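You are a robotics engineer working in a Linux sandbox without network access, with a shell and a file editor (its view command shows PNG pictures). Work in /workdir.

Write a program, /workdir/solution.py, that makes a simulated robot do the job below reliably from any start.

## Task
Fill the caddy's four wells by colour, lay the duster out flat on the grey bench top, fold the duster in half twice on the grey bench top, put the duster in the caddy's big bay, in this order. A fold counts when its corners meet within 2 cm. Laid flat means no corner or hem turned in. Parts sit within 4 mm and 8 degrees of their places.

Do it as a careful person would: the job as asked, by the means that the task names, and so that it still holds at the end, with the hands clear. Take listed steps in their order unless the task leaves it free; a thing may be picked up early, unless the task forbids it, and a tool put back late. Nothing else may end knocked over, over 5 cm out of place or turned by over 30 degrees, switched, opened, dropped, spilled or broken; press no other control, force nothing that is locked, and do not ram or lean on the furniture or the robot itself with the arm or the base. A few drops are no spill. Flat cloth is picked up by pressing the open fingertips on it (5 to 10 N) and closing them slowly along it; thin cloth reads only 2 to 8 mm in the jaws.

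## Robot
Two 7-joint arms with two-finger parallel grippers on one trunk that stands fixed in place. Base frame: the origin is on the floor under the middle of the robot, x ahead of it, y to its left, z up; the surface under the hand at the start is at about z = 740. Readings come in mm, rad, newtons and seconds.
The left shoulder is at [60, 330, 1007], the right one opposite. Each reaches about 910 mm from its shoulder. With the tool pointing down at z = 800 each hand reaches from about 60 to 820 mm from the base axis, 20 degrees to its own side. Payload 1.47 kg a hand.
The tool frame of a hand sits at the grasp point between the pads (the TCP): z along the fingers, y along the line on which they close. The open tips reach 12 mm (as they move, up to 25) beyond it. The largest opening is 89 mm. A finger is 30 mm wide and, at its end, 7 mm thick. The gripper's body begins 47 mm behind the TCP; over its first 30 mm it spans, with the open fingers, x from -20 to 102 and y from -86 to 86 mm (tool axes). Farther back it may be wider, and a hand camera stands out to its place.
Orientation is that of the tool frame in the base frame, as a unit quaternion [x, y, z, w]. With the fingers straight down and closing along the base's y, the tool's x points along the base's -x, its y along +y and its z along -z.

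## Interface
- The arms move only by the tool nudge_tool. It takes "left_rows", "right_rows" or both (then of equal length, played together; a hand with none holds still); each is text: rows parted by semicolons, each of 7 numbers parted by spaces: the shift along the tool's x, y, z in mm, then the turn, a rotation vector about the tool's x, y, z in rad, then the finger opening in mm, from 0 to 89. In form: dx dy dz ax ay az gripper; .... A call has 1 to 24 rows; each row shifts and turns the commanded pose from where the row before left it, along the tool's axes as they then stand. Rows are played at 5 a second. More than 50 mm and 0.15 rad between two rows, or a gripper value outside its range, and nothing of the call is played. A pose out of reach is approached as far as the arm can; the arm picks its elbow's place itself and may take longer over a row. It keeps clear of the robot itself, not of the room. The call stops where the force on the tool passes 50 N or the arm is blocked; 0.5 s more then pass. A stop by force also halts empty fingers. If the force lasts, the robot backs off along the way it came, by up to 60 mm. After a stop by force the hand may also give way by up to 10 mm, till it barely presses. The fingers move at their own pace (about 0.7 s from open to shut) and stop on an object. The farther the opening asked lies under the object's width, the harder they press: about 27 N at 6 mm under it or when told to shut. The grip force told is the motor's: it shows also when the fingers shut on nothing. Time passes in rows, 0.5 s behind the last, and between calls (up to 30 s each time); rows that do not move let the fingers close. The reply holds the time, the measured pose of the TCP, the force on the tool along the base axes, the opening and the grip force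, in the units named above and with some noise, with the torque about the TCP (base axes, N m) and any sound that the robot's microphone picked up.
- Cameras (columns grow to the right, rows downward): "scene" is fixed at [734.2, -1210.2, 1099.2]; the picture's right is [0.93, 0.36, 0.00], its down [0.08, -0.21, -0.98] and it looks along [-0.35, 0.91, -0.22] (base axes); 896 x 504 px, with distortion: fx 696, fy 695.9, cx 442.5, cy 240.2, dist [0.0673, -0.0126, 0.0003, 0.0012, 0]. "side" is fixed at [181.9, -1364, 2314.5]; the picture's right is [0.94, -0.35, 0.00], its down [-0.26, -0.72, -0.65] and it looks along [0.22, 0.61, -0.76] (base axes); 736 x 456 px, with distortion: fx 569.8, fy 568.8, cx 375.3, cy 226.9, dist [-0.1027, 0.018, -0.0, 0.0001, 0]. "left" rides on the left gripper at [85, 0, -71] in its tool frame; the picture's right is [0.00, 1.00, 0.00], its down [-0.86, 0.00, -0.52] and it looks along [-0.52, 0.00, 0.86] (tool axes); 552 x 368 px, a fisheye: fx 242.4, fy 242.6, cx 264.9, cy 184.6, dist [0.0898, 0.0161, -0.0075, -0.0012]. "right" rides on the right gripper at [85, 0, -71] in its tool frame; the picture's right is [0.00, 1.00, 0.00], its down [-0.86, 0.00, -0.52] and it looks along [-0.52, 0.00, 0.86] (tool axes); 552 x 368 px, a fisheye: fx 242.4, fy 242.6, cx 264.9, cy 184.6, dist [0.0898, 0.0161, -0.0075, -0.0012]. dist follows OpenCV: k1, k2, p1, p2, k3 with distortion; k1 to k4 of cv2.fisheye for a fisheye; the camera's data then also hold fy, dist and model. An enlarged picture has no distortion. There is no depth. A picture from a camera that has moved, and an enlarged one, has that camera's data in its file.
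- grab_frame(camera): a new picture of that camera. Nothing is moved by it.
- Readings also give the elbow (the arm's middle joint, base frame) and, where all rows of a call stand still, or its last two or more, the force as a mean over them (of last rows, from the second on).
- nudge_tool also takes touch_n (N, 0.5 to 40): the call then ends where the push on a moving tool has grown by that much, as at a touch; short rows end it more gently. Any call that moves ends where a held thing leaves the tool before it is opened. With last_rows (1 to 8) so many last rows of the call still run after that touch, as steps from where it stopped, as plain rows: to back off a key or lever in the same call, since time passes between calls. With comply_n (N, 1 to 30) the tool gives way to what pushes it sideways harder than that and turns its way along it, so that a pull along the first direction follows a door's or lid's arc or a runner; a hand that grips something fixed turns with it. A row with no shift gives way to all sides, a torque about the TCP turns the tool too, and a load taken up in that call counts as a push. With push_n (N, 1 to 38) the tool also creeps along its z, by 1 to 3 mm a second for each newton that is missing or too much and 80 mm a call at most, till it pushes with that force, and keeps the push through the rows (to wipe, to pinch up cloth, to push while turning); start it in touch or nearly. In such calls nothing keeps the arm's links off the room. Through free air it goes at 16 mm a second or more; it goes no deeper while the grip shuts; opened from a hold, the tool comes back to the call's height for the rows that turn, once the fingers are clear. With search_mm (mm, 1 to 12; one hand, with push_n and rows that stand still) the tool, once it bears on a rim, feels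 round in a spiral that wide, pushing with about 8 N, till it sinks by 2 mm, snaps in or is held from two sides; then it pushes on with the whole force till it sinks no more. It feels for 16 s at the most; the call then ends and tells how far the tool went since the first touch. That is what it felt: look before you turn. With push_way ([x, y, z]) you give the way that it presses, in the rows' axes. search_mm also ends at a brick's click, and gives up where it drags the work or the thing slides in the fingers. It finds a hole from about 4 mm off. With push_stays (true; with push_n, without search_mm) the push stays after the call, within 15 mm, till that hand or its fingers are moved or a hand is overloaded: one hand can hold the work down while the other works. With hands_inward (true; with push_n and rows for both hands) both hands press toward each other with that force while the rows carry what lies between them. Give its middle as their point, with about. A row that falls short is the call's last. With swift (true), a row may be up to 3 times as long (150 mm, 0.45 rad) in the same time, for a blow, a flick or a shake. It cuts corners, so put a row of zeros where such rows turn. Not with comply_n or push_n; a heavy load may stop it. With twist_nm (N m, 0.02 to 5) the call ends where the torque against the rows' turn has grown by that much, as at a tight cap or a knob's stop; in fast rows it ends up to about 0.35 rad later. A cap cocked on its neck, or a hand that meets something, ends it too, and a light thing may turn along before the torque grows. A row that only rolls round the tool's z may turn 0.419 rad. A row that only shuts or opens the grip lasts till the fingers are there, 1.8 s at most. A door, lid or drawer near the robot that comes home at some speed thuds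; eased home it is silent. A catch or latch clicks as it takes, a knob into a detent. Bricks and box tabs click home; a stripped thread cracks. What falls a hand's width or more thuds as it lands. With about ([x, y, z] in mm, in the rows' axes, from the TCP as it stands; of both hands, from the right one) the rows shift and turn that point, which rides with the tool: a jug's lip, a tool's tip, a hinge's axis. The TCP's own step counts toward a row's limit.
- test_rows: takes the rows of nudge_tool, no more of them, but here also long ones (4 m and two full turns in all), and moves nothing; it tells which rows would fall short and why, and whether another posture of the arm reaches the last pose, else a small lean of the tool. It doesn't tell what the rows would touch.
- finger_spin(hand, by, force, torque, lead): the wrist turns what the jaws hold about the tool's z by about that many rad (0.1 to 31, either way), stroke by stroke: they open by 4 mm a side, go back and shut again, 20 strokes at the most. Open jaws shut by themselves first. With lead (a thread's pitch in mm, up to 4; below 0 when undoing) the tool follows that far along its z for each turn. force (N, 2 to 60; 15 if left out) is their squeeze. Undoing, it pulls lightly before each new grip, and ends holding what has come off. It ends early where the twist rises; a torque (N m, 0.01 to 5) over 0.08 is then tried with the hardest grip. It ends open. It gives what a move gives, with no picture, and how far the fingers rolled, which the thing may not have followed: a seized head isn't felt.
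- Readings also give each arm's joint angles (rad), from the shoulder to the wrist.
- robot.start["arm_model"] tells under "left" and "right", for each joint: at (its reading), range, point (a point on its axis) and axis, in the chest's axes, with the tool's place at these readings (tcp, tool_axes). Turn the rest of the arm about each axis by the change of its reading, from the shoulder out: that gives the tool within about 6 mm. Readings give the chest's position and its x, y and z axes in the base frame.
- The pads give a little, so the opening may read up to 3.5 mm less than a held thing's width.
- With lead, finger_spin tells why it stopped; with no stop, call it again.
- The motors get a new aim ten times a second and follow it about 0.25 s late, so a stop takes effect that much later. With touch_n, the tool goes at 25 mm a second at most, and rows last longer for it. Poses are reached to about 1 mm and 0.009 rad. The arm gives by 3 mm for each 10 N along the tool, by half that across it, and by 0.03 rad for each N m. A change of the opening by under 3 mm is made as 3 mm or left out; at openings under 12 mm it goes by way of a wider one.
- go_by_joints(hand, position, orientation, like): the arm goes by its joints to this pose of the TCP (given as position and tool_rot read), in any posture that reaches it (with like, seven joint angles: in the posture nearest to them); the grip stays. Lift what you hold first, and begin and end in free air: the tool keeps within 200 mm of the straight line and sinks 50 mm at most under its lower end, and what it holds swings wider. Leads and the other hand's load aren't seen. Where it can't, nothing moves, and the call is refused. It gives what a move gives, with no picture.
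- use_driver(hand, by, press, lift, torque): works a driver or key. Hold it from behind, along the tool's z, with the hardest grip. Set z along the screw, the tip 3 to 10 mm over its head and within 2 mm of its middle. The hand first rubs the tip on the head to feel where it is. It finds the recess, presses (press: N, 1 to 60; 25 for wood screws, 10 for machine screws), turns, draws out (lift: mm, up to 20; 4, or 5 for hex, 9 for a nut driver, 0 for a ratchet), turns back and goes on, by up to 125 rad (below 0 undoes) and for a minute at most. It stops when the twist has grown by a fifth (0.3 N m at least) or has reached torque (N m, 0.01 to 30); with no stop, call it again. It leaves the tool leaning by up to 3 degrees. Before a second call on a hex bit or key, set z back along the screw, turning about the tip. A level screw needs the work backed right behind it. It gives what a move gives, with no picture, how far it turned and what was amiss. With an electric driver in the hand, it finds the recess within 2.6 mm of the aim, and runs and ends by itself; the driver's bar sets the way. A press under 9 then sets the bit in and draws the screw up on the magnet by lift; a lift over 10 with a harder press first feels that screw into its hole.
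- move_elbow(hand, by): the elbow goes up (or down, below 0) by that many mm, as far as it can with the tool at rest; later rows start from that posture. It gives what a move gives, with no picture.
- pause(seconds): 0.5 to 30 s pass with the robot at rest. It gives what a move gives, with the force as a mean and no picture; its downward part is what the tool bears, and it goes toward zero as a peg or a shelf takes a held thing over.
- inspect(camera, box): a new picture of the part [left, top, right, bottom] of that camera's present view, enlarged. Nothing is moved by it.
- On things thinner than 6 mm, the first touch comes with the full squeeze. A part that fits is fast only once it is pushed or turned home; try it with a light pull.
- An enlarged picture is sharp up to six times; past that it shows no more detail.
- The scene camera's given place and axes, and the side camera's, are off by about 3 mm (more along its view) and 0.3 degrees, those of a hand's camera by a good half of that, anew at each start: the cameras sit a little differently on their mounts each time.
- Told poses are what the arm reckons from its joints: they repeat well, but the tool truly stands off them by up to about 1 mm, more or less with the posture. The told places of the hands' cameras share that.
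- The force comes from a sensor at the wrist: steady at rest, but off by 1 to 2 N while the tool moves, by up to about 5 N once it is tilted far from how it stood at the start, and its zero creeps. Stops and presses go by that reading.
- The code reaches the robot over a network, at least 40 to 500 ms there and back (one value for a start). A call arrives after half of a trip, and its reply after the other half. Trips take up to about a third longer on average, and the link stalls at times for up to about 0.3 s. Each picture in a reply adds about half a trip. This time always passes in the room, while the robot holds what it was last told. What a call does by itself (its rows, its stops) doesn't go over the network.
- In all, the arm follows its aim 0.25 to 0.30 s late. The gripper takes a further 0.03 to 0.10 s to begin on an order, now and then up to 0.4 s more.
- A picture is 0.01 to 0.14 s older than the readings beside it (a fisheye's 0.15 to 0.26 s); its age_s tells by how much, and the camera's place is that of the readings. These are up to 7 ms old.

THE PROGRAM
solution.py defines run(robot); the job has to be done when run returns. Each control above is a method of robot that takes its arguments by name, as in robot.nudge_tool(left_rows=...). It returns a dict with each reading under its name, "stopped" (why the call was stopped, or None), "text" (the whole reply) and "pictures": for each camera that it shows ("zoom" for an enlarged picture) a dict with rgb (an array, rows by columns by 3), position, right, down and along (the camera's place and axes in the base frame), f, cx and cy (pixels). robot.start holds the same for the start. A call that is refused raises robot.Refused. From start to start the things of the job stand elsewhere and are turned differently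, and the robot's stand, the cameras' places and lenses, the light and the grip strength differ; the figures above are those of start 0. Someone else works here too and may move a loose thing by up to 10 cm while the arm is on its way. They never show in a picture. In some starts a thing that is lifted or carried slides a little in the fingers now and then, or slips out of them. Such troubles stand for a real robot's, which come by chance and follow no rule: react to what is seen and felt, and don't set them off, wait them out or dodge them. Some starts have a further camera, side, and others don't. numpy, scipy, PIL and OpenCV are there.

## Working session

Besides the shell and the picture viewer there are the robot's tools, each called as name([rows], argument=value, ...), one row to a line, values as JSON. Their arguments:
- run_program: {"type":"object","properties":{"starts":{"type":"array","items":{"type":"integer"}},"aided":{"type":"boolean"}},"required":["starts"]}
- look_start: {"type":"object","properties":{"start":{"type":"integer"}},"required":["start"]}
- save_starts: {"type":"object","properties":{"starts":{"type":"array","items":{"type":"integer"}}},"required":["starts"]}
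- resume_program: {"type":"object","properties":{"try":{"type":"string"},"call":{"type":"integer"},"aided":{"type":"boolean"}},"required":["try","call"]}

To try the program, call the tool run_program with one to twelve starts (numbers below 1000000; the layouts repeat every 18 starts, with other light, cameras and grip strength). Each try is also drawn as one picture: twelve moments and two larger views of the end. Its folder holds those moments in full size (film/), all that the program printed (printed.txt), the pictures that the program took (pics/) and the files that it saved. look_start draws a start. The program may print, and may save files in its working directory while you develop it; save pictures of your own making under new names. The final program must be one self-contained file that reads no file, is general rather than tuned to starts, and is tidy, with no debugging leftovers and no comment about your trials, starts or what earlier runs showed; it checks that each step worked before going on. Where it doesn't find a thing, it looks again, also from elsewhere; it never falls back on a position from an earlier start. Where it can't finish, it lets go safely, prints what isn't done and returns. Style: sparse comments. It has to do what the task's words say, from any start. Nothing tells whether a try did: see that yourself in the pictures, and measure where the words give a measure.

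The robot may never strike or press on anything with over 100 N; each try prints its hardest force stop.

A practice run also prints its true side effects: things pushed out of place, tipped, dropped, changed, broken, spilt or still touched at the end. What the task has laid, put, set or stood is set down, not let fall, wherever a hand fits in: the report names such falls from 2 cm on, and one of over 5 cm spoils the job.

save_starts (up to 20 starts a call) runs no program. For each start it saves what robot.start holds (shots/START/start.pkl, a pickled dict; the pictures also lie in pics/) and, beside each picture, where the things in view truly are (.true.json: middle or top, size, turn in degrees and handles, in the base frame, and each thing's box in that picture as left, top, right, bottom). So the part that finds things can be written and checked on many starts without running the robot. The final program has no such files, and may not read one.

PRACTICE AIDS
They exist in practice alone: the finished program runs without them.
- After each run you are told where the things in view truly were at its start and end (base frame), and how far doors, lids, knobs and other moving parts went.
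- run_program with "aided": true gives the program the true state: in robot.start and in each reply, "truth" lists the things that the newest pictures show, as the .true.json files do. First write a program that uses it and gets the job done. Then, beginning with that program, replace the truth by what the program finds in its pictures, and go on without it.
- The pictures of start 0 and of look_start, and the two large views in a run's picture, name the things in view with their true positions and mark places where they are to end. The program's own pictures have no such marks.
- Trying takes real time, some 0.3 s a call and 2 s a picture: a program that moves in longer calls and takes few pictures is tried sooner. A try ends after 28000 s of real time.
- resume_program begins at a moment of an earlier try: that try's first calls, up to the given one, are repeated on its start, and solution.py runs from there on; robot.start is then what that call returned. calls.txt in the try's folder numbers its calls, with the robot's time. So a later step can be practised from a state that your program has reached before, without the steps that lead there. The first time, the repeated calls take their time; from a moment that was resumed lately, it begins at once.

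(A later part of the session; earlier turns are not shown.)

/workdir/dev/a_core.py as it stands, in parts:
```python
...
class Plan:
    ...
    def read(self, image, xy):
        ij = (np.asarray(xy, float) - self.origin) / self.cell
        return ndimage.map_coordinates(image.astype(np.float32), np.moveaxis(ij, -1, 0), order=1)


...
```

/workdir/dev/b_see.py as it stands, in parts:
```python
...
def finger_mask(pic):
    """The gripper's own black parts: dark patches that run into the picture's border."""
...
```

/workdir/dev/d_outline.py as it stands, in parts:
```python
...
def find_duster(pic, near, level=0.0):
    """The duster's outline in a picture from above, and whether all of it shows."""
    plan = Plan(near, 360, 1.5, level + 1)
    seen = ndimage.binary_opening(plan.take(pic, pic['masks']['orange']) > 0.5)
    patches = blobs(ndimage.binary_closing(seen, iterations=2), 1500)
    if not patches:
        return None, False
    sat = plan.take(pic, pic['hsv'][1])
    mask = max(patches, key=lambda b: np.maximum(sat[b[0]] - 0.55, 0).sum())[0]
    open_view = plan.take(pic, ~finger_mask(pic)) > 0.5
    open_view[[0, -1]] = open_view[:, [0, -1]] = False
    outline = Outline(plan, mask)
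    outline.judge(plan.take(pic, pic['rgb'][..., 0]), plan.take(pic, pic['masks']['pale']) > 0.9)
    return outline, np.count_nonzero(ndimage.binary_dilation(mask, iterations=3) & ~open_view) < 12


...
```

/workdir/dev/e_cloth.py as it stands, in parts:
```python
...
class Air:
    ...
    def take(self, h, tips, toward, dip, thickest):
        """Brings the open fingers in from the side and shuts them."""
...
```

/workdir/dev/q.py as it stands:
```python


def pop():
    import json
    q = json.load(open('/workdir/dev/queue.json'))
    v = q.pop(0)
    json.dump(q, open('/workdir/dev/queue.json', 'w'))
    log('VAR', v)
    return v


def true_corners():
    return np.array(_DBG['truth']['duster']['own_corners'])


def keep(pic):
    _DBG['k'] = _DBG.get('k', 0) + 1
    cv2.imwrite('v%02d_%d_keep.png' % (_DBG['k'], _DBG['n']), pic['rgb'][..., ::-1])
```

```bash
cd /workdir/dev; cat a_core.py; cat dbg.py
```

```text
"""Fills the caddy's wells by colour, lays the duster out, folds it twice and puts it in the big bay."""
import itertools
import math

import cv2
import numpy as np
from scipy import ndimage, optimize
from scipy.spatial.transform import Rotation as Rot

HANDS = ('left', 'right')
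SIDE = {'left': 1, 'right': -1}
BENCH = 740.0
UP = np.array([0.0, 0.0, 1.0])
FINGERTIP = np.array([0.0, 0.0, 26.0])


class GiveUp(Exception):
    pass


# ---------------------------------------------------------------- geometry

def vec(*a):
    return np.array(a, float)


def at(xy, height):
    return vec(xy[0], xy[1], BENCH + height)


def norm(v):
    return float(np.linalg.norm(v))


def unit(v):
    return np.asarray(v, float) / (norm(v) + 1e-12)


def way(deg):
    return vec(math.cos(math.radians(deg)), math.sin(math.radians(deg)))


def heading(v):
    return math.degrees(math.atan2(v[1], v[0]))


def wrap(deg, near=0.0, period=360.0):
    return (deg - near + period / 2) % period - period / 2 + near


def perp(v):
    return vec(-v[1], v[0])


def turn(axis, deg):
    return cv2.Rodrigues(unit(axis) * math.radians(deg))[0]


def rotvec(R):
    return Rot.from_matrix(R).as_rotvec()


def tool(yaw, lean=0.0, toward=None):
    """Fingers down with the camera side at the heading yaw, then leant so that they point toward a heading."""
    d = way(yaw if toward is None else toward)
    return turn(vec(d[1], -d[0], 0), lean) @ turn(UP, yaw) @ np.diag([1.0, -1.0, -1.0])


def onto(a, b):
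    """The shortest turn that takes one direction onto another."""
    return turn(np.cross(a, b), math.degrees(math.atan2(norm(np.cross(a, b)), a @ b)))


def yaw_of(R):
    return heading(onto(R[:, 2], -UP) @ R[:, 0])


class Chain:
    """Kinematics of one arm, from the robot's own arm model."""

    def __init__(self, model, chest, axes):
        A = np.array(axes, float).T
        self.at = np.array(model['at'])
        self.lo, self.hi = np.array(model['range']).T
        self.points = np.array(model['point']) @ A.T + chest
        self.axes = np.array([unit(a) for a in np.array(model['axis']) @ A.T])
        self.tcp = A @ model['tcp'] + chest
        self.R = Rot.from_matrix(A @ np.array(model['tool_axes']).T).as_matrix()
        self.K = [np.cross(np.eye(3), a) for a in self.axes]
        self.shoulder = self.points[0]
        self.span = self.longest()

    def forward(self, q):
        M, t = np.eye(3), np.zeros(3)
        P, W = np.empty((7, 3)), np.empty((7, 3))
        for i, d in enumerate(q - self.at):
            P[i], W[i] = M @ self.points[i] + t, M @ self.axes[i]
            M = M @ (np.eye(3) + math.sin(d) * self.K[i] + (1 - math.cos(d)) * self.K[i] @ self.K[i])
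            t = P[i] - M @ self.points[i]
        return M @ self.tcp + t, M @ self.R, P, W

    def longest(self):
        P = self.points
        back = self.R.T @ (P[5] - self.tcp)
        self.wrist_back, self.wrist_side = -back[2], norm(back[:2])
        return norm(P[3] - P[0]) + norm(P[5] - P[3])

    def spare(self, p, R):
        """How many mm of reach the arm has left at this pose."""
        d = p - self.wrist_back * R[:, 2] - self.shoulder
        along = d @ R[:, 2]
        return self.span - math.hypot(along, norm(d - along * R[:, 2]) - self.wrist_side)

    def solve(self, p, R):
        """Joint angles with the elbow up, or None."""
        q = vec(heading(p - self.shoulder) * math.pi / 180 * np.sign(self.axes[0][2]), 0.3, 0, 2.0, 0, 0.6, 0)
        lo, hi = self.lo + 0.1, self.hi - 0.1
        weights = vec(1, 1, 0.2, 1, 0.5, 1, 1)
        for _ in range(120):
            c, C, P, W = self.forward(q)
            e = np.r_[p - c, 250 * rotvec(R @ C.T)]
            if norm(e) < 0.5:
                return q
            J = np.vstack([np.cross(W, c - P).T, 250 * W.T]) * weights
            dq = weights * (J.T @ np.linalg.solve(J @ J.T + 40 * np.eye(6), e * min(1, 90 / norm(e))))
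            q = np.clip(q + dq * min(1, 0.3 / (np.abs(dq).max() + 1e-9)), lo, hi)
        return None

    def bones(self, p, R):
        """Points along the forearm, the wrist and the gripper's body at a pose."""
        q = self.solve(p, R)
        if q is None:
            return None
        P = self.forward(q)[2]
        line = [P[3], P[4], P[5], p - self.wrist_back * R[:, 2], p - 70 * R[:, 2]]
        return np.vstack([np.linspace(a, b, 8) for a, b in zip(line, line[1:])] + [p + R @ (55, 0, -75)])


# ---------------------------------------------------------------- pictures

def project(cam, P):
    P = np.asarray(P, float) - cam['position']
    x, y, z = P @ cam['right'], P @ cam['down'], P @ cam['along']
    if cam.get('model') == 'fisheye':
        r = np.hypot(x, y) + 1e-9
        t = np.arctan2(r, z)
        k = cam['dist']
        s = np.minimum(t, 1.5)
        s = t * (1 + s * s * (k[0] + s * s * (k[1] + s * s * (k[2] + s * s * k[3])))) / r
    else:
        s = 1 / np.maximum(z, 1e-3)
    return np.stack([cam['f'] * x * s + cam['cx'], cam.get('fy', cam['f']) * y * s + cam['cy']], -1)


def rays(cam, uv):
    uv = np.asarray(uv, float)
    x, y = (uv[..., 0] - cam['cx']) / cam['f'], (uv[..., 1] - cam['cy']) / cam.get('fy', cam['f'])
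    z = np.ones_like(x)
    if cam.get('model') == 'fisheye':
        r = np.hypot(x, y) + 1e-9
        t = np.linspace(0, 1.5, 300)
        k = cam['dist']
        t = np.interp(r, t * (1 + t * t * (k[0] + t * t * (k[1] + t * t * (k[2] + t * t * k[3])))), t)
        x, y, z = x * np.sin(t) / r, y * np.sin(t) / r, np.cos(t)
    return x[..., None] * cam['right'] + y[..., None] * cam['down'] + z[..., None] * cam['along']


def on_level(cam, uv, height):
    d = rays(cam, uv)
    reach = (BENCH + height - cam['position'][2]) / np.minimum(d[..., 2], -1e-3)
    return (cam['position'] + d * reach[..., None])[..., :2]


def sample(pic, colour, points):
    """How much of a colour shows at these points."""
    return ndimage.map_coordinates(pic['masks'][colour].astype(float), project(pic, points).T[::-1], order=1)


class Plan:
    """A level grid over the bench: rows run along x, columns along y."""

    def __init__(self, middle, half, cell, height):
        half = np.broadcast_to(half, 2)
        self.origin, self.cell = np.asarray(middle[:2], float) - half, cell
        self.shape = tuple(int(2 * h / cell) + 1 for h in half)
        self.xy = self.origin + cell * np.stack(np.indices(self.shape), -1)
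        self.points = np.dstack([self.xy, np.full(self.shape, BENCH + height)])

    def take(self, cam, image):
        uv = project(cam, self.points).astype(np.float32)
        return cv2.remap(image.astype(np.float32), uv[..., 0], uv[..., 1], cv2.INTER_LINEAR)

    def read(self, image, xy):
        ij = (np.asarray(xy, float) - self.origin) / self.cell
        return ndimage.map_coordinates(image.astype(np.float32), np.moveaxis(ij, -1, 0), order=1)


HUES = {'red': (-16, 9, 0.42), 'orange': (8, 29, 0.48), 'yellow': (41, 64, 0.45), 'green': (100, 165, 0.15),
        'blue': (186, 211, 0.36), 'navy': (211, 240, 0.3)}


def grey_of(pic):
    """The colour that the bench's grey has in a wide picture."""
    px = pic['rgb'].reshape(-1, 3).astype(float)
    px = px[(px.min(1) > 0.8 * px.max(1)) & (px.max(1) > 70)]
    level = px.sum(1)
    return np.median(px[level >= np.percentile(level, 40)], 0)


def sort_colours(pic, grey):
    rgb = cv2.GaussianBlur(pic['rgb'].astype(np.float32), (0, 0), 0.6) / grey.astype(np.float32)
    hue, sat, val = cv2.split(cv2.cvtColor(rgb, cv2.COLOR_RGB2HSV))
    hue = np.where(hue > 300, hue - 360, hue)
    pic['masks'] = {name: (hue >= a) & (hue < b) & (sat > s) & (val > 0.14) for name, (a, b, s) in HUES.items()}
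    pic['masks']['dark'] = (val < 0.48) & (sat < 0.33) & ~pic['masks']['green']
    pic['masks']['pale'] = (val > 0.48) & (sat < 0.16)
    pic['hsv'] = hue, sat, val
    return pic


# ---------------------------------------------------------------- the robot

class Rig:
    """Motion and pictures in base coordinates."""

    def __init__(self, robot):
        self.robot = robot
        start = self.now = robot.start
        self.chain = {h: Chain(start['arm_model'][h], np.array(start['chest position']), start['chest axes'])
                      for h in HANDS}
        self.opening = {h: 89.0 for h in HANDS}
        self.grey, self.mount, self.first = {}, {}, {}
        for h in HANDS:
            pic = dict(start['pictures'][h])
            p, R = self.pose(h)
            self.grey[h] = grey_of(pic)
            self.mount[h] = [R.T @ (pic['position'] - p)] + [R.T @ pic[k] for k in ('right', 'down', 'along')]
            self.first[h] = sort_colours(pic, self.grey[h])

    def pose(self, h):
        return np.array(self.now[h + '_position'], float), Rot.from_quat(self.now[h + '_tool_rot']).as_matrix()

    def width(self, h):
        return self.now[h + '_width']

    def force(self, h):
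        return np.array(self.now.get(h + '_mean force', self.now[h + '_contact_force']), float)

    def nudge(self, paths, **options):
        """Plays rows of (place, axes, opening) for each hand. Returns why it stopped, if it did."""
        count = len(next(iter(paths.values())))
        last = {h: self.pose(h) for h in paths}
        for first in range(0, count, 24):
            rows = {}
            for h, path in paths.items():
                text = []
                for p, R, opening in path[first:first + 24]:
                    shift, spin = last[h][1].T @ (p - last[h][0]), rotvec(last[h][1].T @ R)
                    text.append('%.2f %.2f %.2f %.4f %.4f %.4f %.1f' % (*shift, *spin, opening))
                    last[h], self.opening[h] = (p, R), opening
                rows[h + '_rows'] = ';'.join(text)
            self.now = self.robot.nudge_tool(**rows, **options)
            if self.now['stopped']:
                return self.now['stopped']
        return None

    def move(self, legs, step=40.0, rest=1, **options):
        """Straight legs for one hand or both. A leg ends at (place, axes, opening); None keeps a value."""
        legs = {h: v if isinstance(v, list) else [v] for h, v in legs.items()}
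        here = {h: (*self.pose(h), self.opening[h]) for h in legs}
        paths = {h: [] for h in legs}
        for k in range(len(next(iter(legs.values())))):
            there = {h: tuple(old if new is None else new for new, old in itertools.zip_longest(legs[h][k], here[h]))
                     for h in legs}
            spin = {h: rotvec(here[h][1].T @ there[h][1]) for h in legs}
            n = max(math.ceil(max(norm(there[h][0] - here[h][0]) / step, norm(spin[h]) / 0.14, 1)) for h in legs)
            for h in legs:
                paths[h] += [(here[h][0] + (there[h][0] - here[h][0]) * i / n,
                              here[h][1] @ cv2.Rodrigues(spin[h] * i / n)[0], there[h][2]) for i in range(1, n + 1)]
            here = there
        return self.nudge({h: paths[h] + [here[h]] * rest for h in legs}, **options)

    def trim(self, h, p, R, within=0.35):
        for _ in range(3):
            q, Q = self.pose(h)
            if norm(q - p) < within and norm(rotvec(Q.T @ R)) < 0.005:
                break
            self.move({h: (p, R)})

    def set_fingers(self, **openings):
        return self.nudge({h: [(*self.pose(h), w)] * 2 for h, w in openings.items()})

    def swing(self, h, p, R):
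        """Goes through free air into an elbow-up posture."""
        q = self.chain[h].solve(p, R)
        like = {} if q is None else {'like': q.tolist()}
        try:
            self.now = self.robot.go_by_joints(hand=h, position=p.tolist(),
                                               orientation=Rot.from_matrix(R).as_quat().tolist(), **like)
        except self.robot.Refused:
            return False
        return True

    def straighten(self, *hands):
        """Brings a free arm whose joints have wandered back into the elbow-up posture."""
        for h in hands:
            p, R = self.pose(h)
            q = self.chain[h].solve(p, R)
            if q is not None and np.abs(q - self.now[h + '_joint angles']).max() > 0.6:
                log('straighten', h, self.now[h + '_joint angles'], q.tolist())
                self.swing(h, p, R)

    def raise_elbows(self):
        for h in HANDS:
            elbow = self.now[h + '_elbow'] - self.chain[h].shoulder
            if elbow[2] < 90 or SIDE[h] * elbow[1] > 115:
                self.now = self.robot.move_elbow(hand=h, by=150)
                log('elbow', h, elbow, self.now[h + '_elbow'] - self.chain[h].shoulder)

    @staticmethod
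    def parked(h):
        return at((400, SIDE[h] * 400), 330), tool(0, 18), 89

    def legs_to(self, h, p, R, opening=None):
        """Two legs to a pose, which turn the hand the way round that its wrist can go."""
        (q, Q), shoulder = self.pose(h), self.chain[h].shoulder
        spin = wrap(yaw_of(R), heading(p - shoulder)) - wrap(yaw_of(Q), heading(q - shoulder))
        halfway = turn(UP, spin / 2) @ Q
        halfway = halfway @ cv2.Rodrigues(rotvec(halfway.T @ turn(UP, -spin / 2) @ R) / 2)[0]
        return [((p + q) / 2, halfway, opening), (p, R)]

    def park(self, h):
        if norm(self.pose(h)[0] - self.parked(h)[0]) > 30:
            self.move({h: self.legs_to(h, *self.parked(h)[:2])}, step=48, rest=0)

    def part_hands(self):
        """Where one hand stands behind the other, parks the nearer one."""
        left, right = (self.pose(h)[0] for h in HANDS)
        if left[1] - right[1] < 130:
            self.park(HANDS[int(right[0] < left[0])])

    def make_way(self, h):
        """Parks the other hand."""
        self.park(HANDS[h == 'left'])

    def within_reach(self, h, p, R):
        """The place, drawn toward the shoulder as far as the arm needs."""
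        chain = self.chain[h]
        while chain.spare(p, R) < 20:
            p = p + 10 * unit(chain.shoulder - p) * (1, 1, 0)
        return p

    def fingertips(self, h, xy, height, yaw, lean=0.0, tilt=np.eye(3)):
        """The pose with the closed fingertips at this place, leant outward as far as the reach needs."""
        chain = self.chain[h]
        d = unit(xy - chain.shoulder[:2])
        if abs(d @ way(yaw)) > 0.8:
            d = way(yaw) * np.sign(d @ way(yaw))
        for more in range(0, 60, 2):
            R = turn(vec(d[1], -d[0], 0), more) @ tilt @ tool(yaw, lean)
            p = at(xy, height + 14 * abs(R[2, 0]) + 8 * abs(R[2, 1])) - R @ FINGERTIP
            if chain.spare(p, R) > 17:
                break
        return p, R

    def camera(self, h):
        p, R = self.pose(h)
        place, right, down, along = self.mount[h]
        return dict(self.first[h], position=p + R @ place, right=R @ right, down=R @ down, along=R @ along)

    def over(self, h, xy, height, R):
        """Where the tool has to be for its camera to stand over a place."""
        return at(xy - (R @ self.mount[h][0])[:2], height)

    def picture(self, h):
        return sort_colours(dict(self.robot.grab_frame(camera=h)['pictures'][h]), self.grey[h])

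    def close_up(self, h, points):
        """An enlarged picture that takes in these points."""
        cam = self.camera(h)
        size = np.array(cam['rgb'].shape[1::-1])
        uv = project(cam, np.reshape(points, (-1, 3)))
        lo = np.clip(uv.min(0), 0, size - 40)
        hi = np.clip(uv.max(0), lo + 40, size)
        reply = self.robot.inspect(camera=h, box=[int(v) for v in (*lo, *hi)])
        return sort_colours(dict(reply['pictures']['zoom']), self.grey[h])


def disc(xy, radius, *heights):
    return np.array([at(xy + radius * way(a), z) for z in heights for a in range(0, 360, 30)])


import time as _time
_T0 = _time.time()
_DBG = dict(rig=None, truth={})
np.set_printoptions(precision=1, suppress=True, linewidth=200)


def fmt(v):
    if isinstance(v, (float, np.floating)):
        return '%.2f' % v if abs(v) < 10 else '%.1f' % v
    if isinstance(v, (list, tuple)):
        return '(' + ' '.join(fmt(x) for x in v) + ')'
    return str(v)


def log(*a, truth=None):
    rig = _DBG['rig']
    a = [fmt(v) for v in a]
    t = _DBG['truth'].get(truth)
    if t:
        a += ['| TRUE', ' '.join('%d,%d,%d' % tuple(c) for c in t.get('own_corners') or [t['centre']]), t.get('lies_open') or t.get('tilt')]
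    with open('log.txt', 'a') as f:
        print('[%d %.0fs %.0fw]' % (_DBG['n'], rig.now.get('time', 0) if rig else 0, _time.time() - _T0), *a, file=f)


class Spy:
    def __init__(self, robot):
        self._r = robot
        self.start, self.Refused = robot.start, robot.Refused
        _DBG['n'] = 0
        if robot.start.get('time', 1) != 0:
            import pickle
            self.start = dict(robot.pause(seconds=0.5))
            self.start['arm_model'] = robot.start.get('arm_model') or pickle.load(open('/workdir/shots/0/start.pkl', 'rb'))['arm_model']
            self.start['pictures'] = {h: robot.grab_frame(camera=h)['pictures'][h] for h in HANDS}
        self._note(robot.start)

    def _note(self, r):
        for t in r.get('truth', []):
            _DBG['truth'][t['name']] = t

    def __getattr__(self, name):
        def call(**kw):
            r = getattr(self._r, name)(**kw)
            _DBG['n'] += 1
            self._note(r)
            if r.get('pictures'):
                with open('pics.txt', 'a') as f:
                    import glob, json
                    rig = _DBG['rig']
                    print(json.dumps(dict(n=_DBG['n'], file=sorted(glob.glob('pics/*.png'))[-1], cam=kw.get('camera'), truth=r.get('truth'),
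                                          now={k: v for k, v in (rig.now if rig else {}).items() if k.endswith(('position', 'rot', 'width'))})), file=f)
            extra = [l for l in r['text'].split('\n') if not l.startswith(('time', 'left_', 'right_', 'chest', 'left joints', 'right joints', 'taken')) and 'times; it has' not in l and 'stops so far' not in l]
            extra = [l for l in extra if 'as much as was asked' not in l]
            text = ' / '.join(extra)[:260]
            if text and text not in _DBG.setdefault('said', set()):
                _DBG['said'].add(text)
                log('   !', name, text)
            return r
        return call


def show(o, holds=(), tag=''):
    _DBG['k'] = _DBG.get('k', 0) + 1
    pic, plan = _DBG['pic'], Plan(o.middle, 230, 1.15, 1.0)
    im = np.dstack([plan.take(pic, pic['rgb'][..., c]) for c in (2, 1, 0)]).astype(np.uint8)[::-1, ::-1].copy()

    def px(xy):
        ij = (np.asarray(xy[:2]) - plan.origin) / plan.cell
        return int(plan.shape[1] - 1 - ij[1]), int(plan.shape[0] - 1 - ij[0])
    for p, d, c in zip(o.rim[::3], o.inward[::3], o.clean[::3]):
        if c > 0.25:
            cv2.line(im, px(p - 9 * d), px(p - (9 + 14 * c) * d), (0, 170, 0) if c > 0.6 else (0, 200, 220), 2)
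    for k in holds:
        c = way(k.yaw + 90)
        for s in (-1, 1):
            m = k.xy + s * (k.opening / 2 + 3) * c
            cv2.line(im, px(m - 15 * perp(c)), px(m + 15 * perp(c)), (255, 0, 0) if k.hand == 'left' else (255, 255, 0), 5)
    for i, c in enumerate(_DBG['truth'].get('duster', {}).get('own_corners', [])):
        cv2.circle(im, px(c), 4, (0, 0, 0), -1)
        cv2.putText(im, 'ABCD'[i], px(np.array(c[:2]) - (0, 5)), 0, 0.7, (0, 0, 0), 2)
    cv2.putText(im, '%.2f %s' % (o.share, tag), (4, 392), 0, 0.85, (160, 0, 0), 2)
    cv2.imwrite('v%02d_%d.png' % (_DBG['k'], _DBG['n']), im)
    log('>>', tag)


def snap(tag, holds, size=230, level=False):
    rig = _DBG['rig']
    if 'scene' not in _DBG:
        _DBG['scene'] = rig.robot.start['pictures'].get('scene') or rig.robot.grab_frame(camera='scene')['pictures']['scene']
    sc = _DBG['scene']
    c = np.mean([rig.pose(k.hand)[0] for k in holds], 0)
    c[2] = c[2] + 90 if level else (c[2] + BENCH) / 2 + 20
    u = project(sc, c)
    r = sc['f'] * size / norm(c - sc['position'])
    box = np.clip(np.r_[u - r, u + r], 0, [896, 504, 896, 504]).astype(int).tolist()
    im = rig.robot.inspect(camera='scene', box=box)['pictures']['zoom']['rgb']
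    _DBG['k'] = _DBG.get('k', 0) + 1
    cv2.imwrite('v%02d_%d_%s.png' % (_DBG['k'], _DBG['n'], tag), im[..., ::-1])
    log(tag, truth='duster')


_sort_colours = sort_colours


def sort_colours(pic, grey):
    _DBG['pic'] = pic
    return _sort_colours(pic, grey)


def spread_of():
    c = np.array(_DBG['truth'].get('duster', {}).get('own_corners', np.zeros((4, 3))))
    return sorted(round(norm(a - b)) for a, b in itertools.combinations(c, 2))


def show_air(pics, shape, tip):
    ims = []
    for pic in pics:
        top = np.r_[shape[:, :2].mean(0), BENCH + 380]
        side = perp(unit((top - pic['position'])[:2]))
        z, u = np.mgrid[230:-250:-1.2, 150:-150:-1.2]
        uv = project(pic, top + u[..., None] * np.r_[side, 0] + z[..., None] * UP).astype(np.float32)
        im = pic['rgb'][..., ::-1].copy()
        cv2.circle(im, tuple(int(v) for v in project(pic, tip)), 3, (255, 0, 0), -1)
        for c in _DBG['truth'].get('duster', {}).get('own_corners', []):
            cv2.circle(im, tuple(int(v) for v in project(pic, c)), 2, (0, 0, 0), -1)
        ims.append(cv2.remap(im, uv[..., 0], uv[..., 1], cv2.INTER_LINEAR))
    _DBG['k'] = _DBG.get('k', 0) + 1
    cv2.imwrite('v%02d_%d_air.png' % (_DBG['k'], _DBG['n']), np.hstack(ims))
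    log('tip', tip, truth='duster')
```

```bash
cd /workdir; ls runs/047_start18 runs/047_start18/pics; cat runs/047_start18/printed.txt | tail -20; cat dev/b_see.py
```

```text
runs/047_start18:
calls.txt
film
film.png
log.txt
pics
pics.txt
printed.txt
solution.py

runs/047_start18/pics:
098_zoom.json
098_zoom.png
100_left.json
100_left.png
101_right.json
101_right.png
102_scene.json
102_scene.png
104_zoom.json
104_zoom.png
111_zoom.json
111_zoom.png
113_zoom.json
113_zoom.png
115_zoom.json
115_zoom.png
117_zoom.json
117_zoom.png
120_zoom.json
120_zoom.png
122_zoom.json
122_zoom.png
Traceback (most recent call last):
  File "solution.py", line 2176, in run
    show(d.look(), [], 'slid')
         ~~~~~~^^
  File "solution.py", line 1794, in look
    raise GiveUp('the duster was not found')
<run_path>.GiveUp: the duster was not found


# ---------------------------------------------------------------- the caddy and the things for its wells

CADDY_TOP, CADDY_FLOOR = 30.0, 3.5
# parts: bottom, top, lower radius, upper radius, shade; grip: height of the TCP on the thing; ring: its well's ring
THINGS = {
    'red': dict(name='polish jar', grip=60, width=45, ring=24.3, parts=[
        (0, 24, 22, 22, 'pale'), (24, 43, 22, 22, 'red'), (43, 57, 22.5, 22.5, 'red')]),
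    'green': dict(name='dust brush', grip=62, width=18, ring=11.2, parts=[
        (0, 65, 9, 9, 'green'), (65, 75, 8.3, 8.3, 'metal'), (75, 92, 7.3, 10, 'dark'), (92, 100, 10, 6, 'dark')]),
    'yellow': dict(name='swab tube', grip=98, width=27, ring=15.2, parts=[
        (0, 29, 13, 13, 'pale'), (29, 77, 13, 13, 'yellow'), (77, 84, 13, 13, 'pale'), (84, 98, 13.5, 13.5, 'yellow')]),
    'blue': dict(name='screen spray', grip=88, width=34, ring=19.7, parts=[
        (0, 33, 17, 17, 'pale'), (33, 80, 17, 17, 'blue'), (80, 84, 17, 17, 'pale'), (84, 95, 17, 9, 'pale'),
        (95, 107, 10, 10, 'blue'), (107, 120, 6.5, 6.5, 'pale')]),
}
SHADES = ['none', 'metal', 'pale', 'dark', 'red', 'green', 'yellow', 'blue']
CIRCLE = np.array([way(a) for a in range(0, 360, 15)])


class Thing:
    """One of the things for the wells at a pose: the middle of its foot, and its axis from there."""

    def __init__(self, colour, foot, axis=UP):
        self.colour, self.foot, self.axis = colour, foot, axis
        self.__dict__.update(THINGS[colour])
        self.height, self.radius = self.parts[-1][1], self.parts[0][2]
        self.middle = foot + self.height / 2 * axis
        self.xy, self.upright = self.middle[:2], axis[2] > 0.98

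    def moved(self, M, source, target):
        return Thing(self.colour, target + M @ (self.foot - source), M @ self.axis)

    def rims(self):
        u = unit(np.cross(self.axis, vec(0.6, 0.8, 0.1)))
        ring = CIRCLE @ np.array([u, np.cross(self.axis, u)])
        return np.array([np.vstack([self.foot + z0 * self.axis + r0 * ring, self.foot + z1 * self.axis + r1 * ring])
                         for z0, z1, r0, r1, _ in self.parts])

    def points(self):
        return self.rims().reshape(-1, 3)

    def gap(self, points):
        """How far these points stay from the thing and from the space under it."""
        d = points - self.middle
        if self.upright:
            return np.maximum(np.linalg.norm(d[:, :2], axis=1) - self.radius - 1, d[:, 2] - self.height / 2).min()
        along = d @ self.axis
        return np.maximum(np.linalg.norm(d - along[:, None] * self.axis, axis=1) - self.radius, abs(along) - self.height / 2).min()

    def window(self, pic, spare):
        uv = project(pic, self.points())
        pad = spare * pic['f'] / norm(self.middle - pic['position']) + 2
        size = np.array(pic['rgb'].shape[1::-1])
        lo = np.clip(uv.min(0) - pad, 0, size - 2).astype(int)
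        hi = np.clip(uv.max(0) + pad, lo + 1, size).astype(int)
        return np.s_[lo[1]:hi[1], lo[0]:hi[0]]

    def draw(self, pic, window):
        """The thing's shades as a picture would show them."""
        drawn = np.zeros(pic['rgb'][window].shape[:2], np.uint8)
        eye = (pic['position'] - self.foot) @ self.axis
        outlines = np.clip((project(pic, self.rims()) - (window[1].start, window[0].start)) * 16, -1e6, 1e6)
        for part, uv in sorted(zip(self.parts, outlines), key=lambda v: -abs((v[0][0] + v[0][1]) / 2 - eye)):
            cv2.fillConvexPoly(drawn, cv2.convexHull(uv.astype(np.int32)), SHADES.index(part[4]), shift=4)
        return drawn

    def likeness(self, pic, window=None):
        """Overlap, from 0 to 1, between the thing's colours and those seen."""
        window = window or self.window(pic, 8)
        drawn, shows = self.draw(pic, window), ~finger_mask(pic)[window]
        shared = either = 0
        for shade in {part[4] for part in self.parts} - {'pale', 'metal'}:
            a, b = (drawn == SHADES.index(shade)) & shows, pic['masks'][shade][window] & shows
            shared, either = shared + np.count_nonzero(a & b), either + np.count_nonzero(a | b)
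        return shared / max(either, 0.6 * np.count_nonzero(drawn == SHADES.index(self.colour)), 1)

    def pale_shows(self, pic):
        """How much brighter than their surroundings the thing's white parts are seen, as a share."""
        window = self.window(pic, 12)
        drawn, val = self.draw(pic, window), pic['hsv'][2][window]
        inside, around = val[drawn == SHADES.index('pale')], val[drawn == 0]
        return np.percentile(inside, 75) / np.percentile(around, 75) - 1 if len(inside) and len(around) else 0.0

    def fitted(self, pics, shifts=np.eye(3)[:2], turns=(), pivot=None, steps=(7.0, 1.5)):
        """The best match that these shifts and turns reach, as (thing, likeness)."""
        thing, n = self, len(shifts)
        for step in steps:
            windows = [thing.window(pic, 6 + 1.5 * step) for pic in pics]
            centre = thing.middle if pivot is None else pivot

            def varied(v):
                M = cv2.Rodrigues(np.radians(1.3 * v[n:] @ np.reshape(turns, (-1, 3))))[0]
                return thing.moved(M, centre, centre + v[:n] @ shifts)

            def misfit(v):
                other = varied(v)
                return -np.mean([other.likeness(pic, window) for pic, window in zip(pics, windows)])
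            simplex = step * np.eye(n + len(turns) + 1, n + len(turns), -1)
            best = optimize.minimize(misfit, simplex[0], method='Nelder-Mead',
                                     options=dict(initial_simplex=simplex, xatol=step / 12, fatol=1, maxfev=260))
            thing = varied(best.x)
        return thing, -best.fun


def finger_mask(pic):
    """The gripper's own black parts: dark patches that run into the picture's border."""
    if 'fingers' not in pic:
        labels, _ = ndimage.label(pic['masks']['dark'])
        edge = np.unique(np.r_[labels[-1], labels[:, 0], labels[:, -1]])
        pic['fingers'] = np.isin(labels, edge[edge > 0])
    return pic['fingers']


def blobs(mask, least):
    n, labels, stats, middles = cv2.connectedComponentsWithStats(mask.astype(np.uint8))
    return [(labels == i, middles[i]) for i in 1 + np.argsort(-stats[1:, 4])[:8] if stats[i, 4] >= least]


def patches_of(pic, colour, bench):
    least = 50 * (pic['f'] / (pic['position'][2] - BENCH)) ** 2
    return [uv for _, uv in blobs(ndimage.binary_closing(pic['masks'][colour], iterations=2), least)
            if bench.holds(on_level(pic, uv, 45))][:4]


def find_standing(pic, colour, bench, guess=None):
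    """The best match for a standing thing in a picture, as (thing, likeness)."""
    seeds = [Thing(colour, bench.resting(on_level(pic, uv, (part[0] + part[1]) / 2), 0))
             for uv in patches_of(pic, colour, bench) for part in THINGS[colour]['parts'] if part[4] == colour]
    fits = [seed.fitted([pic]) for seed in seeds + [guess] * bool(guess and guess.upright)]
    return max(fits, key=lambda f: f[1], default=(None, 0.0))


def recognise(pic, colour, bench, guess=None):
    """The best match for a thing in a picture, standing or else fallen over, as (thing, likeness)."""
    best = find_standing(pic, colour, bench, guess)
    if best[1] > 0.84:
        return best
    model, patches = Thing(colour, np.zeros(3)), patches_of(pic, colour, bench)
    mark = next((part[0] + part[1]) / 2 for part in model.parts if part[4] == colour)
    seeds = [Thing(colour, bench.resting(on_level(pic, uv, model.radius), model.radius) - mark * axis, axis)
             for uv in patches for axis in (np.r_[way(a), 0] for a in range(0, 360, 30))]
    fits = [seed.fitted([pic], turns=[UP]) for seed in sorted(seeds, key=lambda t: -t.likeness(pic))[:5]]
    fits += [Thing(colour, bench.resting(on_level(pic, uv, 30), model.height), -UP).fitted([pic]) for uv in patches]
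    fallen = max(fits, key=lambda f: f[1] + 0.5 * np.clip(f[0].pale_shows(pic), -0.15, 0.15), default=best)
    return fallen if fallen[1] > best[1] + 0.08 else best


def caddy_candidates(pic):
    plan = Plan((650, -150), (400, 550), 4.0, CADDY_TOP / 2)
    patches = blobs(ndimage.binary_opening(plan.take(pic, pic['masks']['navy']) > 0.5, iterations=2), 800)
    patches.sort(key=lambda b: abs(math.log(b[0].sum() * plan.cell ** 2 / (200 * 260))))
    return [plan.xy[mask].mean(0) for mask, _ in patches[:3]]


def find_ring(pic, colour, near, within):
    """The middle of a well's coloured ring and the share of the ring that shows."""
    radius = THINGS[colour]['ring']
    plan = Plan(near, within + radius, 1.0, CADDY_TOP)
    seen, navy = plan.take(pic, pic['masks'][colour]), plan.take(pic, pic['masks']['navy'])
    k = int((radius + 8) / plan.cell)
    r = np.hypot(*np.mgrid[-k:k + 1, -k:k + 1]) * plan.cell

    def share(image, zone):
        return cv2.filter2D(image, -1, (zone / zone.sum()).astype(np.float32))
    score = share(seen, abs(r - radius) < 1.3) - share(seen, abs(r - radius) > 4)
    score *= share(navy, (r > radius + 3) & (r < radius + 8)) > 0.3
    xy = plan.xy[np.unravel_index(score.argmax(), score.shape)]
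    points = on_level(pic, np.argwhere(pic['masks'][colour])[:, ::-1], CADDY_TOP)
    for band in (3.5, 2.5, 2.0):
        points = points[abs(np.linalg.norm(points - xy, axis=1) - radius) < band + 1]
        if len(points) < 12 or score.max() < 0.1:
            return None, 0.0
        xy = optimize.least_squares(lambda v: np.linalg.norm(points - v[:2], axis=1) - v[2], [*xy, radius],
                                    bounds=([-2e3, -2e3, radius - 0.6], [2e3, 2e3, radius + 0.6])).x[:2]
    d = points - xy
    return xy, len(np.unique((np.arctan2(d[:, 1], d[:, 0]) + np.pi) * 12 // np.pi % 24)) / 24


def find_arc(pic, image, near, radius, facing, within):
    """The middle of a level circle, from the arc on one side where an image falls off outward."""
    plan = Plan(near, within + radius + 4, 0.2, near[2] - BENCH)
    k = int((radius + 3) / plan.cell)
    x, y = np.mgrid[-k:k + 1, -k:k + 1] * plan.cell
    out = np.hypot(x, y) - radius
    arc = x * facing[0] + y * facing[1] > 0.6 * np.hypot(x, y)
    inside, outside = (arc * (out * sign > 0) * np.exp(-(out / width) ** 2) for sign, width in ((-1, 0.9), (1, 1.5)))
    score = cv2.filter2D(plan.take(pic, image), -1, (inside / inside.sum() - outside / outside.sum()).astype(np.float32))
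    score[np.linalg.norm(plan.xy - near[:2], axis=2) > within] = 0
    return plan.xy[np.unravel_index(score.argmax(), score.shape)], score.max()


def find_foot(pic, thing, facing):
    """Where the foot of a thing is that hangs over the big bay, and how clearly it shows."""
    window = thing.window(pic, 10)
    navy = np.median(pic['rgb'][window][pic['masks']['navy'][window]], 0)
    unlike = np.linalg.norm(pic['rgb'] - navy, axis=2) / norm(navy)
    return find_arc(pic, unlike, thing.foot, thing.radius, facing, 7)


def bare_bench(pic, plan):
    """Where a picture shows the bench's plain grey top."""
    _, sat, val = pic['hsv']
    grey = plan.take(pic, val * (sat < 0.1))
    return grey > 0.72 * np.median(grey[grey > 0.45])


def find_front_edge(pic, near):
    """x of the bench's front edge: a long step in colour, on the robot's side of a place, with bare bench beyond it."""
    plan = Plan(near - (220, 0), (220, 260), 2.0, 0)
    colour = np.log(plan.take(pic, pic['rgb']) + 8)
    step = np.abs(np.roll(colour, 2, 0) - np.roll(colour, -2, 0)).max(2)
    beyond = np.roll(ndimage.minimum_filter1d(bare_bench(pic, plan), 21, 0), -14, 0)
    support = ((step > 0.1) & beyond).mean(1)[3:-25]
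    if support.max() < 0.25:
        return None
    return plan.xy[3 + np.flatnonzero(support > 0.7 * support.max())[-1], 0, 0]
```

View /workdir/runs/047_start18/pics/122_zoom.png

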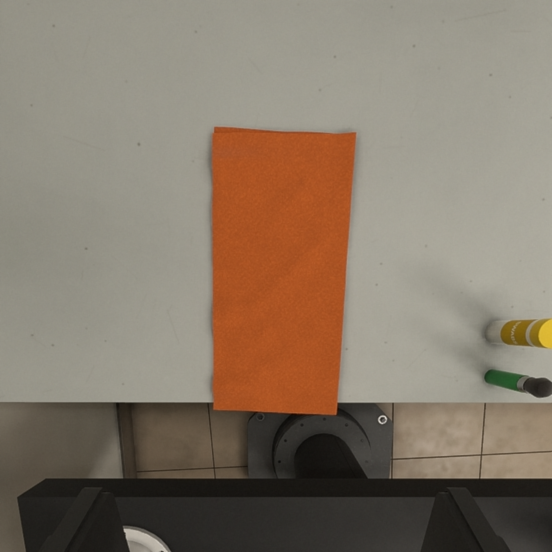

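```bash
cd /workdir; cat runs/047_start18/log.txt | tail; cat runs/047_start18/pics/122_zoom.json | head -c 600; echo; sed -n 1,140p dev/c_wells.py
```

```text
[1 181s 6w] VAR {}
[5 190s 14w] touch left [509.7 130. ] -89.8 0 -2.40
{"position": [371.4, 133.3, 1203.7], "right": [0.001, -1.0, 0.0017], "down": [-0.973, -0.0005, 0.2307], "along": [-0.2307, -0.0019, -0.973], "f": 390.0, "cx": 279.3, "cy": 421.0, "age_s": 0.257}


# ---------------------------------------------------------------- the bench

class Bench:
    """What is known of the bench: its front edge and the caddy."""

    def __init__(self, rig):
        self.rig = rig
        self.wells, self.filled = {}, set()
        self.ahead = self.bay = self.front = self.caddy_side = None

    def survey(self, xy, h='right'):
        """A wide picture straight down."""
        R = tool(0, 31)
        self.rig.make_way(h)
        self.rig.move({h: (self.rig.within_reach(h, at(xy, 340), R), R)}, step=48)
        return self.rig.picture(h)

    def find_caddy(self, guesses):
        """Looks at each likely place from above, till the row of wells shows, by their rings or by what stands in them."""
        rig = self.rig
        for guess in guesses:
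            R = tool(0, 31)
            rig.move({'right': (rig.within_reach('right', rig.over('right', guess + (45, 0), 260, R), R), R)})
            pic = rig.close_up('right', disc(guess + (40, 0), 160, CADDY_TOP))
            rings = {c: find_ring(pic, c, guess, 160) for c in THINGS if c not in self.filled}
            rings = {c: xy for c, (xy, share) in rings.items() if share > 0.5}
            if self.set_wells({**rings, **self.standing(pic)}, guess):
                return True
        return False

    def standing(self, pic):
        seen = {c: find_standing(pic, c, self, self.seated(c)) for c in self.filled}
        log('standing', [(c, v[0].xy - self.wells[c], v[1]) for c, v in seen.items()])
        return {c: thing.xy for c, (thing, score) in seen.items() if score > 0.4}

    def set_wells(self, rings, middle):
        known = self.wells
        if len(rings) < 2 or len(rings) < len(THINGS) and not known:
            return False
        if known:
            pairs = list(itertools.combinations(rings, 2))
            if max(abs(norm(rings[a] - rings[b]) - norm(known[a] - known[b])) for a, b in pairs) > 8:
                return False
            a, b = max(pairs, key=lambda v: norm(known[v[0]] - known[v[1]]))
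            M = turn(UP, heading(rings[b] - rings[a]) - heading(known[b] - known[a]))[:2, :2]
            rings = {c: rings.get(c, rings[a] + M @ (known[c] - known[a])) for c in known}
        ends = max(itertools.combinations(rings.values(), 2), key=lambda e: norm(e[0] - e[1]))
        ahead, centre = perp(unit(ends[1] - ends[0])), (ends[0] + ends[1]) / 2
        if abs(norm(ends[1] - ends[0]) - 140) > 25 or max(abs((xy - centre) @ ahead) for xy in rings.values()) > 4:
            return False
        self.ahead = ahead * np.sign((centre - middle) @ ahead)
        self.wells = rings
        self.bay = centre - 130 * self.ahead + 3 * unit(rings['red'] - rings['blue'])
        self.caddy_side = self.bay[1] + 100 * abs(self.ahead[0]) + max(162 * self.ahead[1], -98 * self.ahead[1])
        return True

    def shift(self, by):
        self.wells = {c: xy + by for c, xy in self.wells.items()}
        self.bay, self.caddy_side = self.bay + by, self.caddy_side + by[1]

    def locate(self):
        for y in (-250, -450, -50, 150):
            if self.find_caddy(caddy_candidates(self.survey(vec(490, y)))):
                return
        raise GiveUp('the caddy was not found')

    def review(self):
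        """Follows the filled caddy, should it have been moved. Returns the colours that do not stand in their wells."""
        rig, R = self.rig, tool(0, 31)
        rig.make_way('right')
        for offset in ((95, 0), (40, 50), (40, -50)):
            p = rig.over('right', self.bay + offset, 280, R)
            rig.move({'right': (rig.within_reach('right', p, R), R, 89)}, step=48, rest=2)
            seen = self.standing(rig.close_up('right', disc(self.bay + 130 * self.ahead, 170, CADDY_TOP)))
            if len(seen) > 2 and max(norm(seen[c] - self.wells[c]) for c in seen) > 5:
                self.set_wells(seen, np.mean(list(seen.values()), 0) - self.ahead)
            astray = [c for c in THINGS if c not in seen or norm(seen[c] - self.wells[c]) > 8]
            if not astray:
                break
        return astray

    def locate_front(self):
        for y in (200, 320, 80):
            self.front = find_front_edge(self.survey(vec(self.bay[0] - 130, self.bay[1] + y)), self.bay + (0, y))
            if self.front is not None:
                return
        raise GiveUp("the bench's edge was not found")

    def from_caddy(self, xy):
        """Distance to the caddy's outer wall, below zero inside it."""
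        d = np.asarray(xy) - (self.bay + 32 * self.ahead)
        return np.maximum(abs(d @ self.ahead) - 130, abs(d @ perp(self.ahead)) - 100)

    def in_bay(self, xy):
        """Distance to the big bay's walls, below zero outside it."""
        d = np.asarray(xy) - self.bay
        return 96 - np.maximum(abs(d @ self.ahead), abs(d @ perp(self.ahead)))

    def level(self, xy):
        return CADDY_FLOOR * (self.from_caddy(xy) < 0)

    def resting(self, xy, height):
        return at(xy, height + self.level(xy))

    def from_walls(self, points):
        beside = np.maximum(self.from_caddy(points[:, :2]), self.in_bay(points[:, :2]))
        return np.maximum(beside, points[:, 2] - BENCH - CADDY_TOP).min()

    def seated(self, colour):
        return Thing(colour, at(self.wells[colour], CADDY_FLOOR))

    def room(self, points):
        """How far these points of a hand stay from the caddy and from what stands in its wells."""
        return min(self.from_walls(points), *(self.seated(c).gap(points) for c in self.wells))

    def holds(self, xy):
        return self.front - 15 < xy[0] < self.front + 560 and -290 < xy[1] - self.bay[1] < 900

    def free_spots(self):
        """Places on the bare bench, near the right arm, with room for a thing and a hand."""
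        middle = vec(self.front + 150, self.caddy_side + 130)
        pic = self.survey(middle)
        plan = Plan(middle, (170, 330), 5.0, 0)
        taken = ndimage.binary_opening(~bare_bench(pic, plan) & (plan.take(pic, finger_mask(pic)) < 0.1))
        room = np.minimum(ndimage.distance_transform_edt(~taken) * plan.cell, plan.xy[..., 0] - self.front)
        cost = np.linalg.norm(plan.xy - self.rig.chain['right'].shoulder[:2], axis=2) - 5 * np.minimum(room, 110)
        cost, xy = cost[::6, ::6].ravel(), plan.xy[::6, ::6].reshape(-1, 2)
        return xy[np.argsort(cost)[:8]]


# ---------------------------------------------------------------- filling the wells

def gripper_points(opening):
    w = opening / 2
    half = [(x, y, z) for x in range(-15, 16, 5) for y, z in ((w, 24), (w + 7, 24), (w + 13, 11), (w, 0), (w + 13, -5))]
    half += [(x, y, z) for x in (-12, 12) for y, z in ((w + 20, -20), (w + 36, -38), (w + 52, -52))]
    half += [(x, y, -47) for x in (-20, 0, 20) for y in (0, 18, 36, 55)]
    half += [(x, y, z) for x in (-38, 38) for y in (0, 25, 50) for z in (-80, -115, -150, -190)]
```

```bash
cd /workdir/dev; python3 - <<'E'
s=open('d_outline.py').read()
s=s.replace("""    open_view = plan.take(pic, ~finger_mask(pic)) > 0.5
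""","""    low = np.arange(len(pic['rgb']))[:, None] > pic['cy'] + 0.1 * pic['f']
    open_view = plan.take(pic, ~(finger_mask(pic) & low)) > 0.5
""")
open('d_outline.py','w').write(s)
E
./mk.sh a_core.py dbg.py b_see.py c_wells.py d_outline.py e_cloth.py x0.py q.py x7.py; python3 lint.py; echo '[{}]' > queue.json; cat last.py; cat foldm.py
```

```text
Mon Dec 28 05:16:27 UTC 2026
never used Wells
never used true_corners
never used locate_front
never used fill
never used put_away
import sys,glob,cv2,numpy as np,re,os
# last.py N pattern cellheight cols : logs and pictures of the last N runs
n=int(sys.argv[1]); pat=sys.argv[2]; H=int(sys.argv[3]); cols=int(sys.argv[4])
ims=[]
for r in sorted(glob.glob('/workdir/runs/*'))[-n:]:
    print('==',os.path.basename(r))
    for l in open(r+'/log.txt'):
        if re.search(pat,l): print(re.sub(r' \d+s \d+w\]',']',l.rstrip())[:165])
    if os.path.exists(r+'/printed.txt'):
        t=open(r+'/printed.txt').read().strip()
        if t: print(t[-600:])
    for f in sorted(glob.glob(r+'/v*.png')):
        a=cv2.imread(f); a=cv2.resize(a,None,fx=H/a.shape[0],fy=H/a.shape[0],interpolation=cv2.INTER_AREA)
        cv2.putText(a,os.path.basename(r)[:3]+':'+os.path.basename(f)[1:3],(2,14),0,0.5,(0,255,255),1); ims.append(a)
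rows=[np.hstack(ims[k:k+cols]) for k in range(0,len(ims),cols)]
if rows:
    W=max(a.shape[1] for a in rows)
    cv2.imwrite('/workdir/v/a.png',np.vstack([np.pad(a,((0,0),(0,W-a.shape[1]),(0,0))) for a in rows]))
import sys,glob,cv2,numpy as np,os,re
rows=[]
for spec in sys.argv[1:]:
    r,n=spec.split(':'); r=glob.glob('/workdir/runs/'+r)[0]; n=int(n)
    fs=sorted(glob.glob(r+'/v*.png'),key=lambda f:int(os.path.basename(f)[1:].split('_')[0]))
    num=lambda f:int(re.split('[_.]',os.path.basename(f))[1])
    fs=[f for f in fs if num(f)>=n][:5]
    c=np.zeros((300,1500,3),np.uint8)
    for j,f in enumerate(fs):
        a=cv2.imread(f)
        if 'hang' not in f: a=a[50:350,50:350]
        s=300/max(a.shape[:2]); a=cv2.resize(a,None,fx=s,fy=s,interpolation=cv2.INTER_AREA)[:300,:300]
        cv2.putText(a,r.split('start')[-1]+':%d'%num(f),(2,14),0,0.5,(0,255,255),1)
        c[:a.shape[0],j*300:j*300+a.shape[1]]=a
    rows.append(c)
cv2.imwrite('/workdir/v/a.png',np.vstack(rows))
```

resume_program(try="033_start18", call=73, aided=true)

```text
start 18: the program ran to its end; ended at 201 s after 13 calls; force stops 0; side effects: none; picture: runs/048_start18/film.png
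truly, at the start (base frame, mm): screen spray middle [337.0, -456.0, 800.0], turned 122.0 degrees; swab tube middle [368.0, -121.0, 789.0], turned -180.0 degrees; dust brush middle [317.0, -123.0, 790.0], turned -99.0 degrees; polish jar middle [344.0, -540.0, 768.0], turned 64.0 degrees; duster middle [518.0, 184.0, 758.0], its own corners [[518.0, 269.0, 756.0], [561.0, 202.0, 741.0], [414.0, 86.0, 741.0], [501.0, 249.0, 751.0]], 25% lying open; grey bench top top [635.0, -30.0, 740.0], turned -90.0 degrees; caddy's big bay top [488.0, -375.0, 744.0], turned -90.0 degrees; cleaning caddy middle [520.0, -375.0, 755.0], turned -90.0 degrees
truly, at the end (base frame, mm): screen spray middle [337.0, -456.0, 800.0], turned 122.0 degrees; swab tube middle [368.0, -121.0, 789.0], turned -180.0 degrees; dust brush middle [317.0, -123.0, 790.0], turned -99.0 degrees; polish jar middle [344.0, -540.0, 768.0], turned 64.0 degrees; duster middle [423.0, 132.0, 742.0], its own corners [[574.0, 199.0, 741.0], [282.0, 203.0, 741.0], [276.0, 206.0, 743.0], [567.0, 200.0, 745.0]], 51% lying open; grey bench top top [635.0, -30.0, 740.0], turned -90.0 degrees; caddy's big bay top [488.0, -375.0, 744.0], turned -90.0 degrees; cleaning caddy middle [520.0, -375.0, 755.0], turned -90.0 degrees
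```

```bash
cd /workdir; python3 dev/last.py 1 '.' 300 5; cat runs/048_start18/calls.txt | tail -8 | cut -c1-250
```

```text
== 048_start18
[1] VAR {}
[5] touch left [509.7 130. ] -89.8 0 -2.40
[9] >> slid
[9] size 150.9 301.2 0.98 (7 8 285 291 292 298) | TRUE 574,199,741 282,203,741 276,206,743 567,200,745 0.51
[9] ends [272.5 134.7] [570.6 129.4] ((270.3 61.3) (274.6 208.1) (568.5 55.9) (572.7 202.9))
[10]    ! nudge_tool the left forearm leant on something, up to 30 N / stopped in row 5 (left hand): the arm was blocked (forearm on something outside); the commande
79 183.7 s inspect
80 187.7 s nudge_tool
81 190.1 s nudge_tool
82 195.1 s nudge_tool
83 196.8 s nudge_tool
84 199.0 s nudge_tool
85 199.1 s inspect
86 201.4 s nudge_tool
```

```bash
cd /workdir; grep '!' runs/048_start18/log.txt; ls runs/048_start18/film
```

```text
[10 199s 39w]    ! nudge_tool the left forearm leant on something, up to 30 N / stopped in row 5 (left hand): the arm was blocked (forearm on something outside); the commanded pose is now the measured one
00_180s.png
01_180s.png
02_182s.png
03_182s.png
04_182s.png
05_182s.png
06_195s.png
07_195s.png
08_195s.png
09_195s.png
10_201s.png
11_201s.png
```

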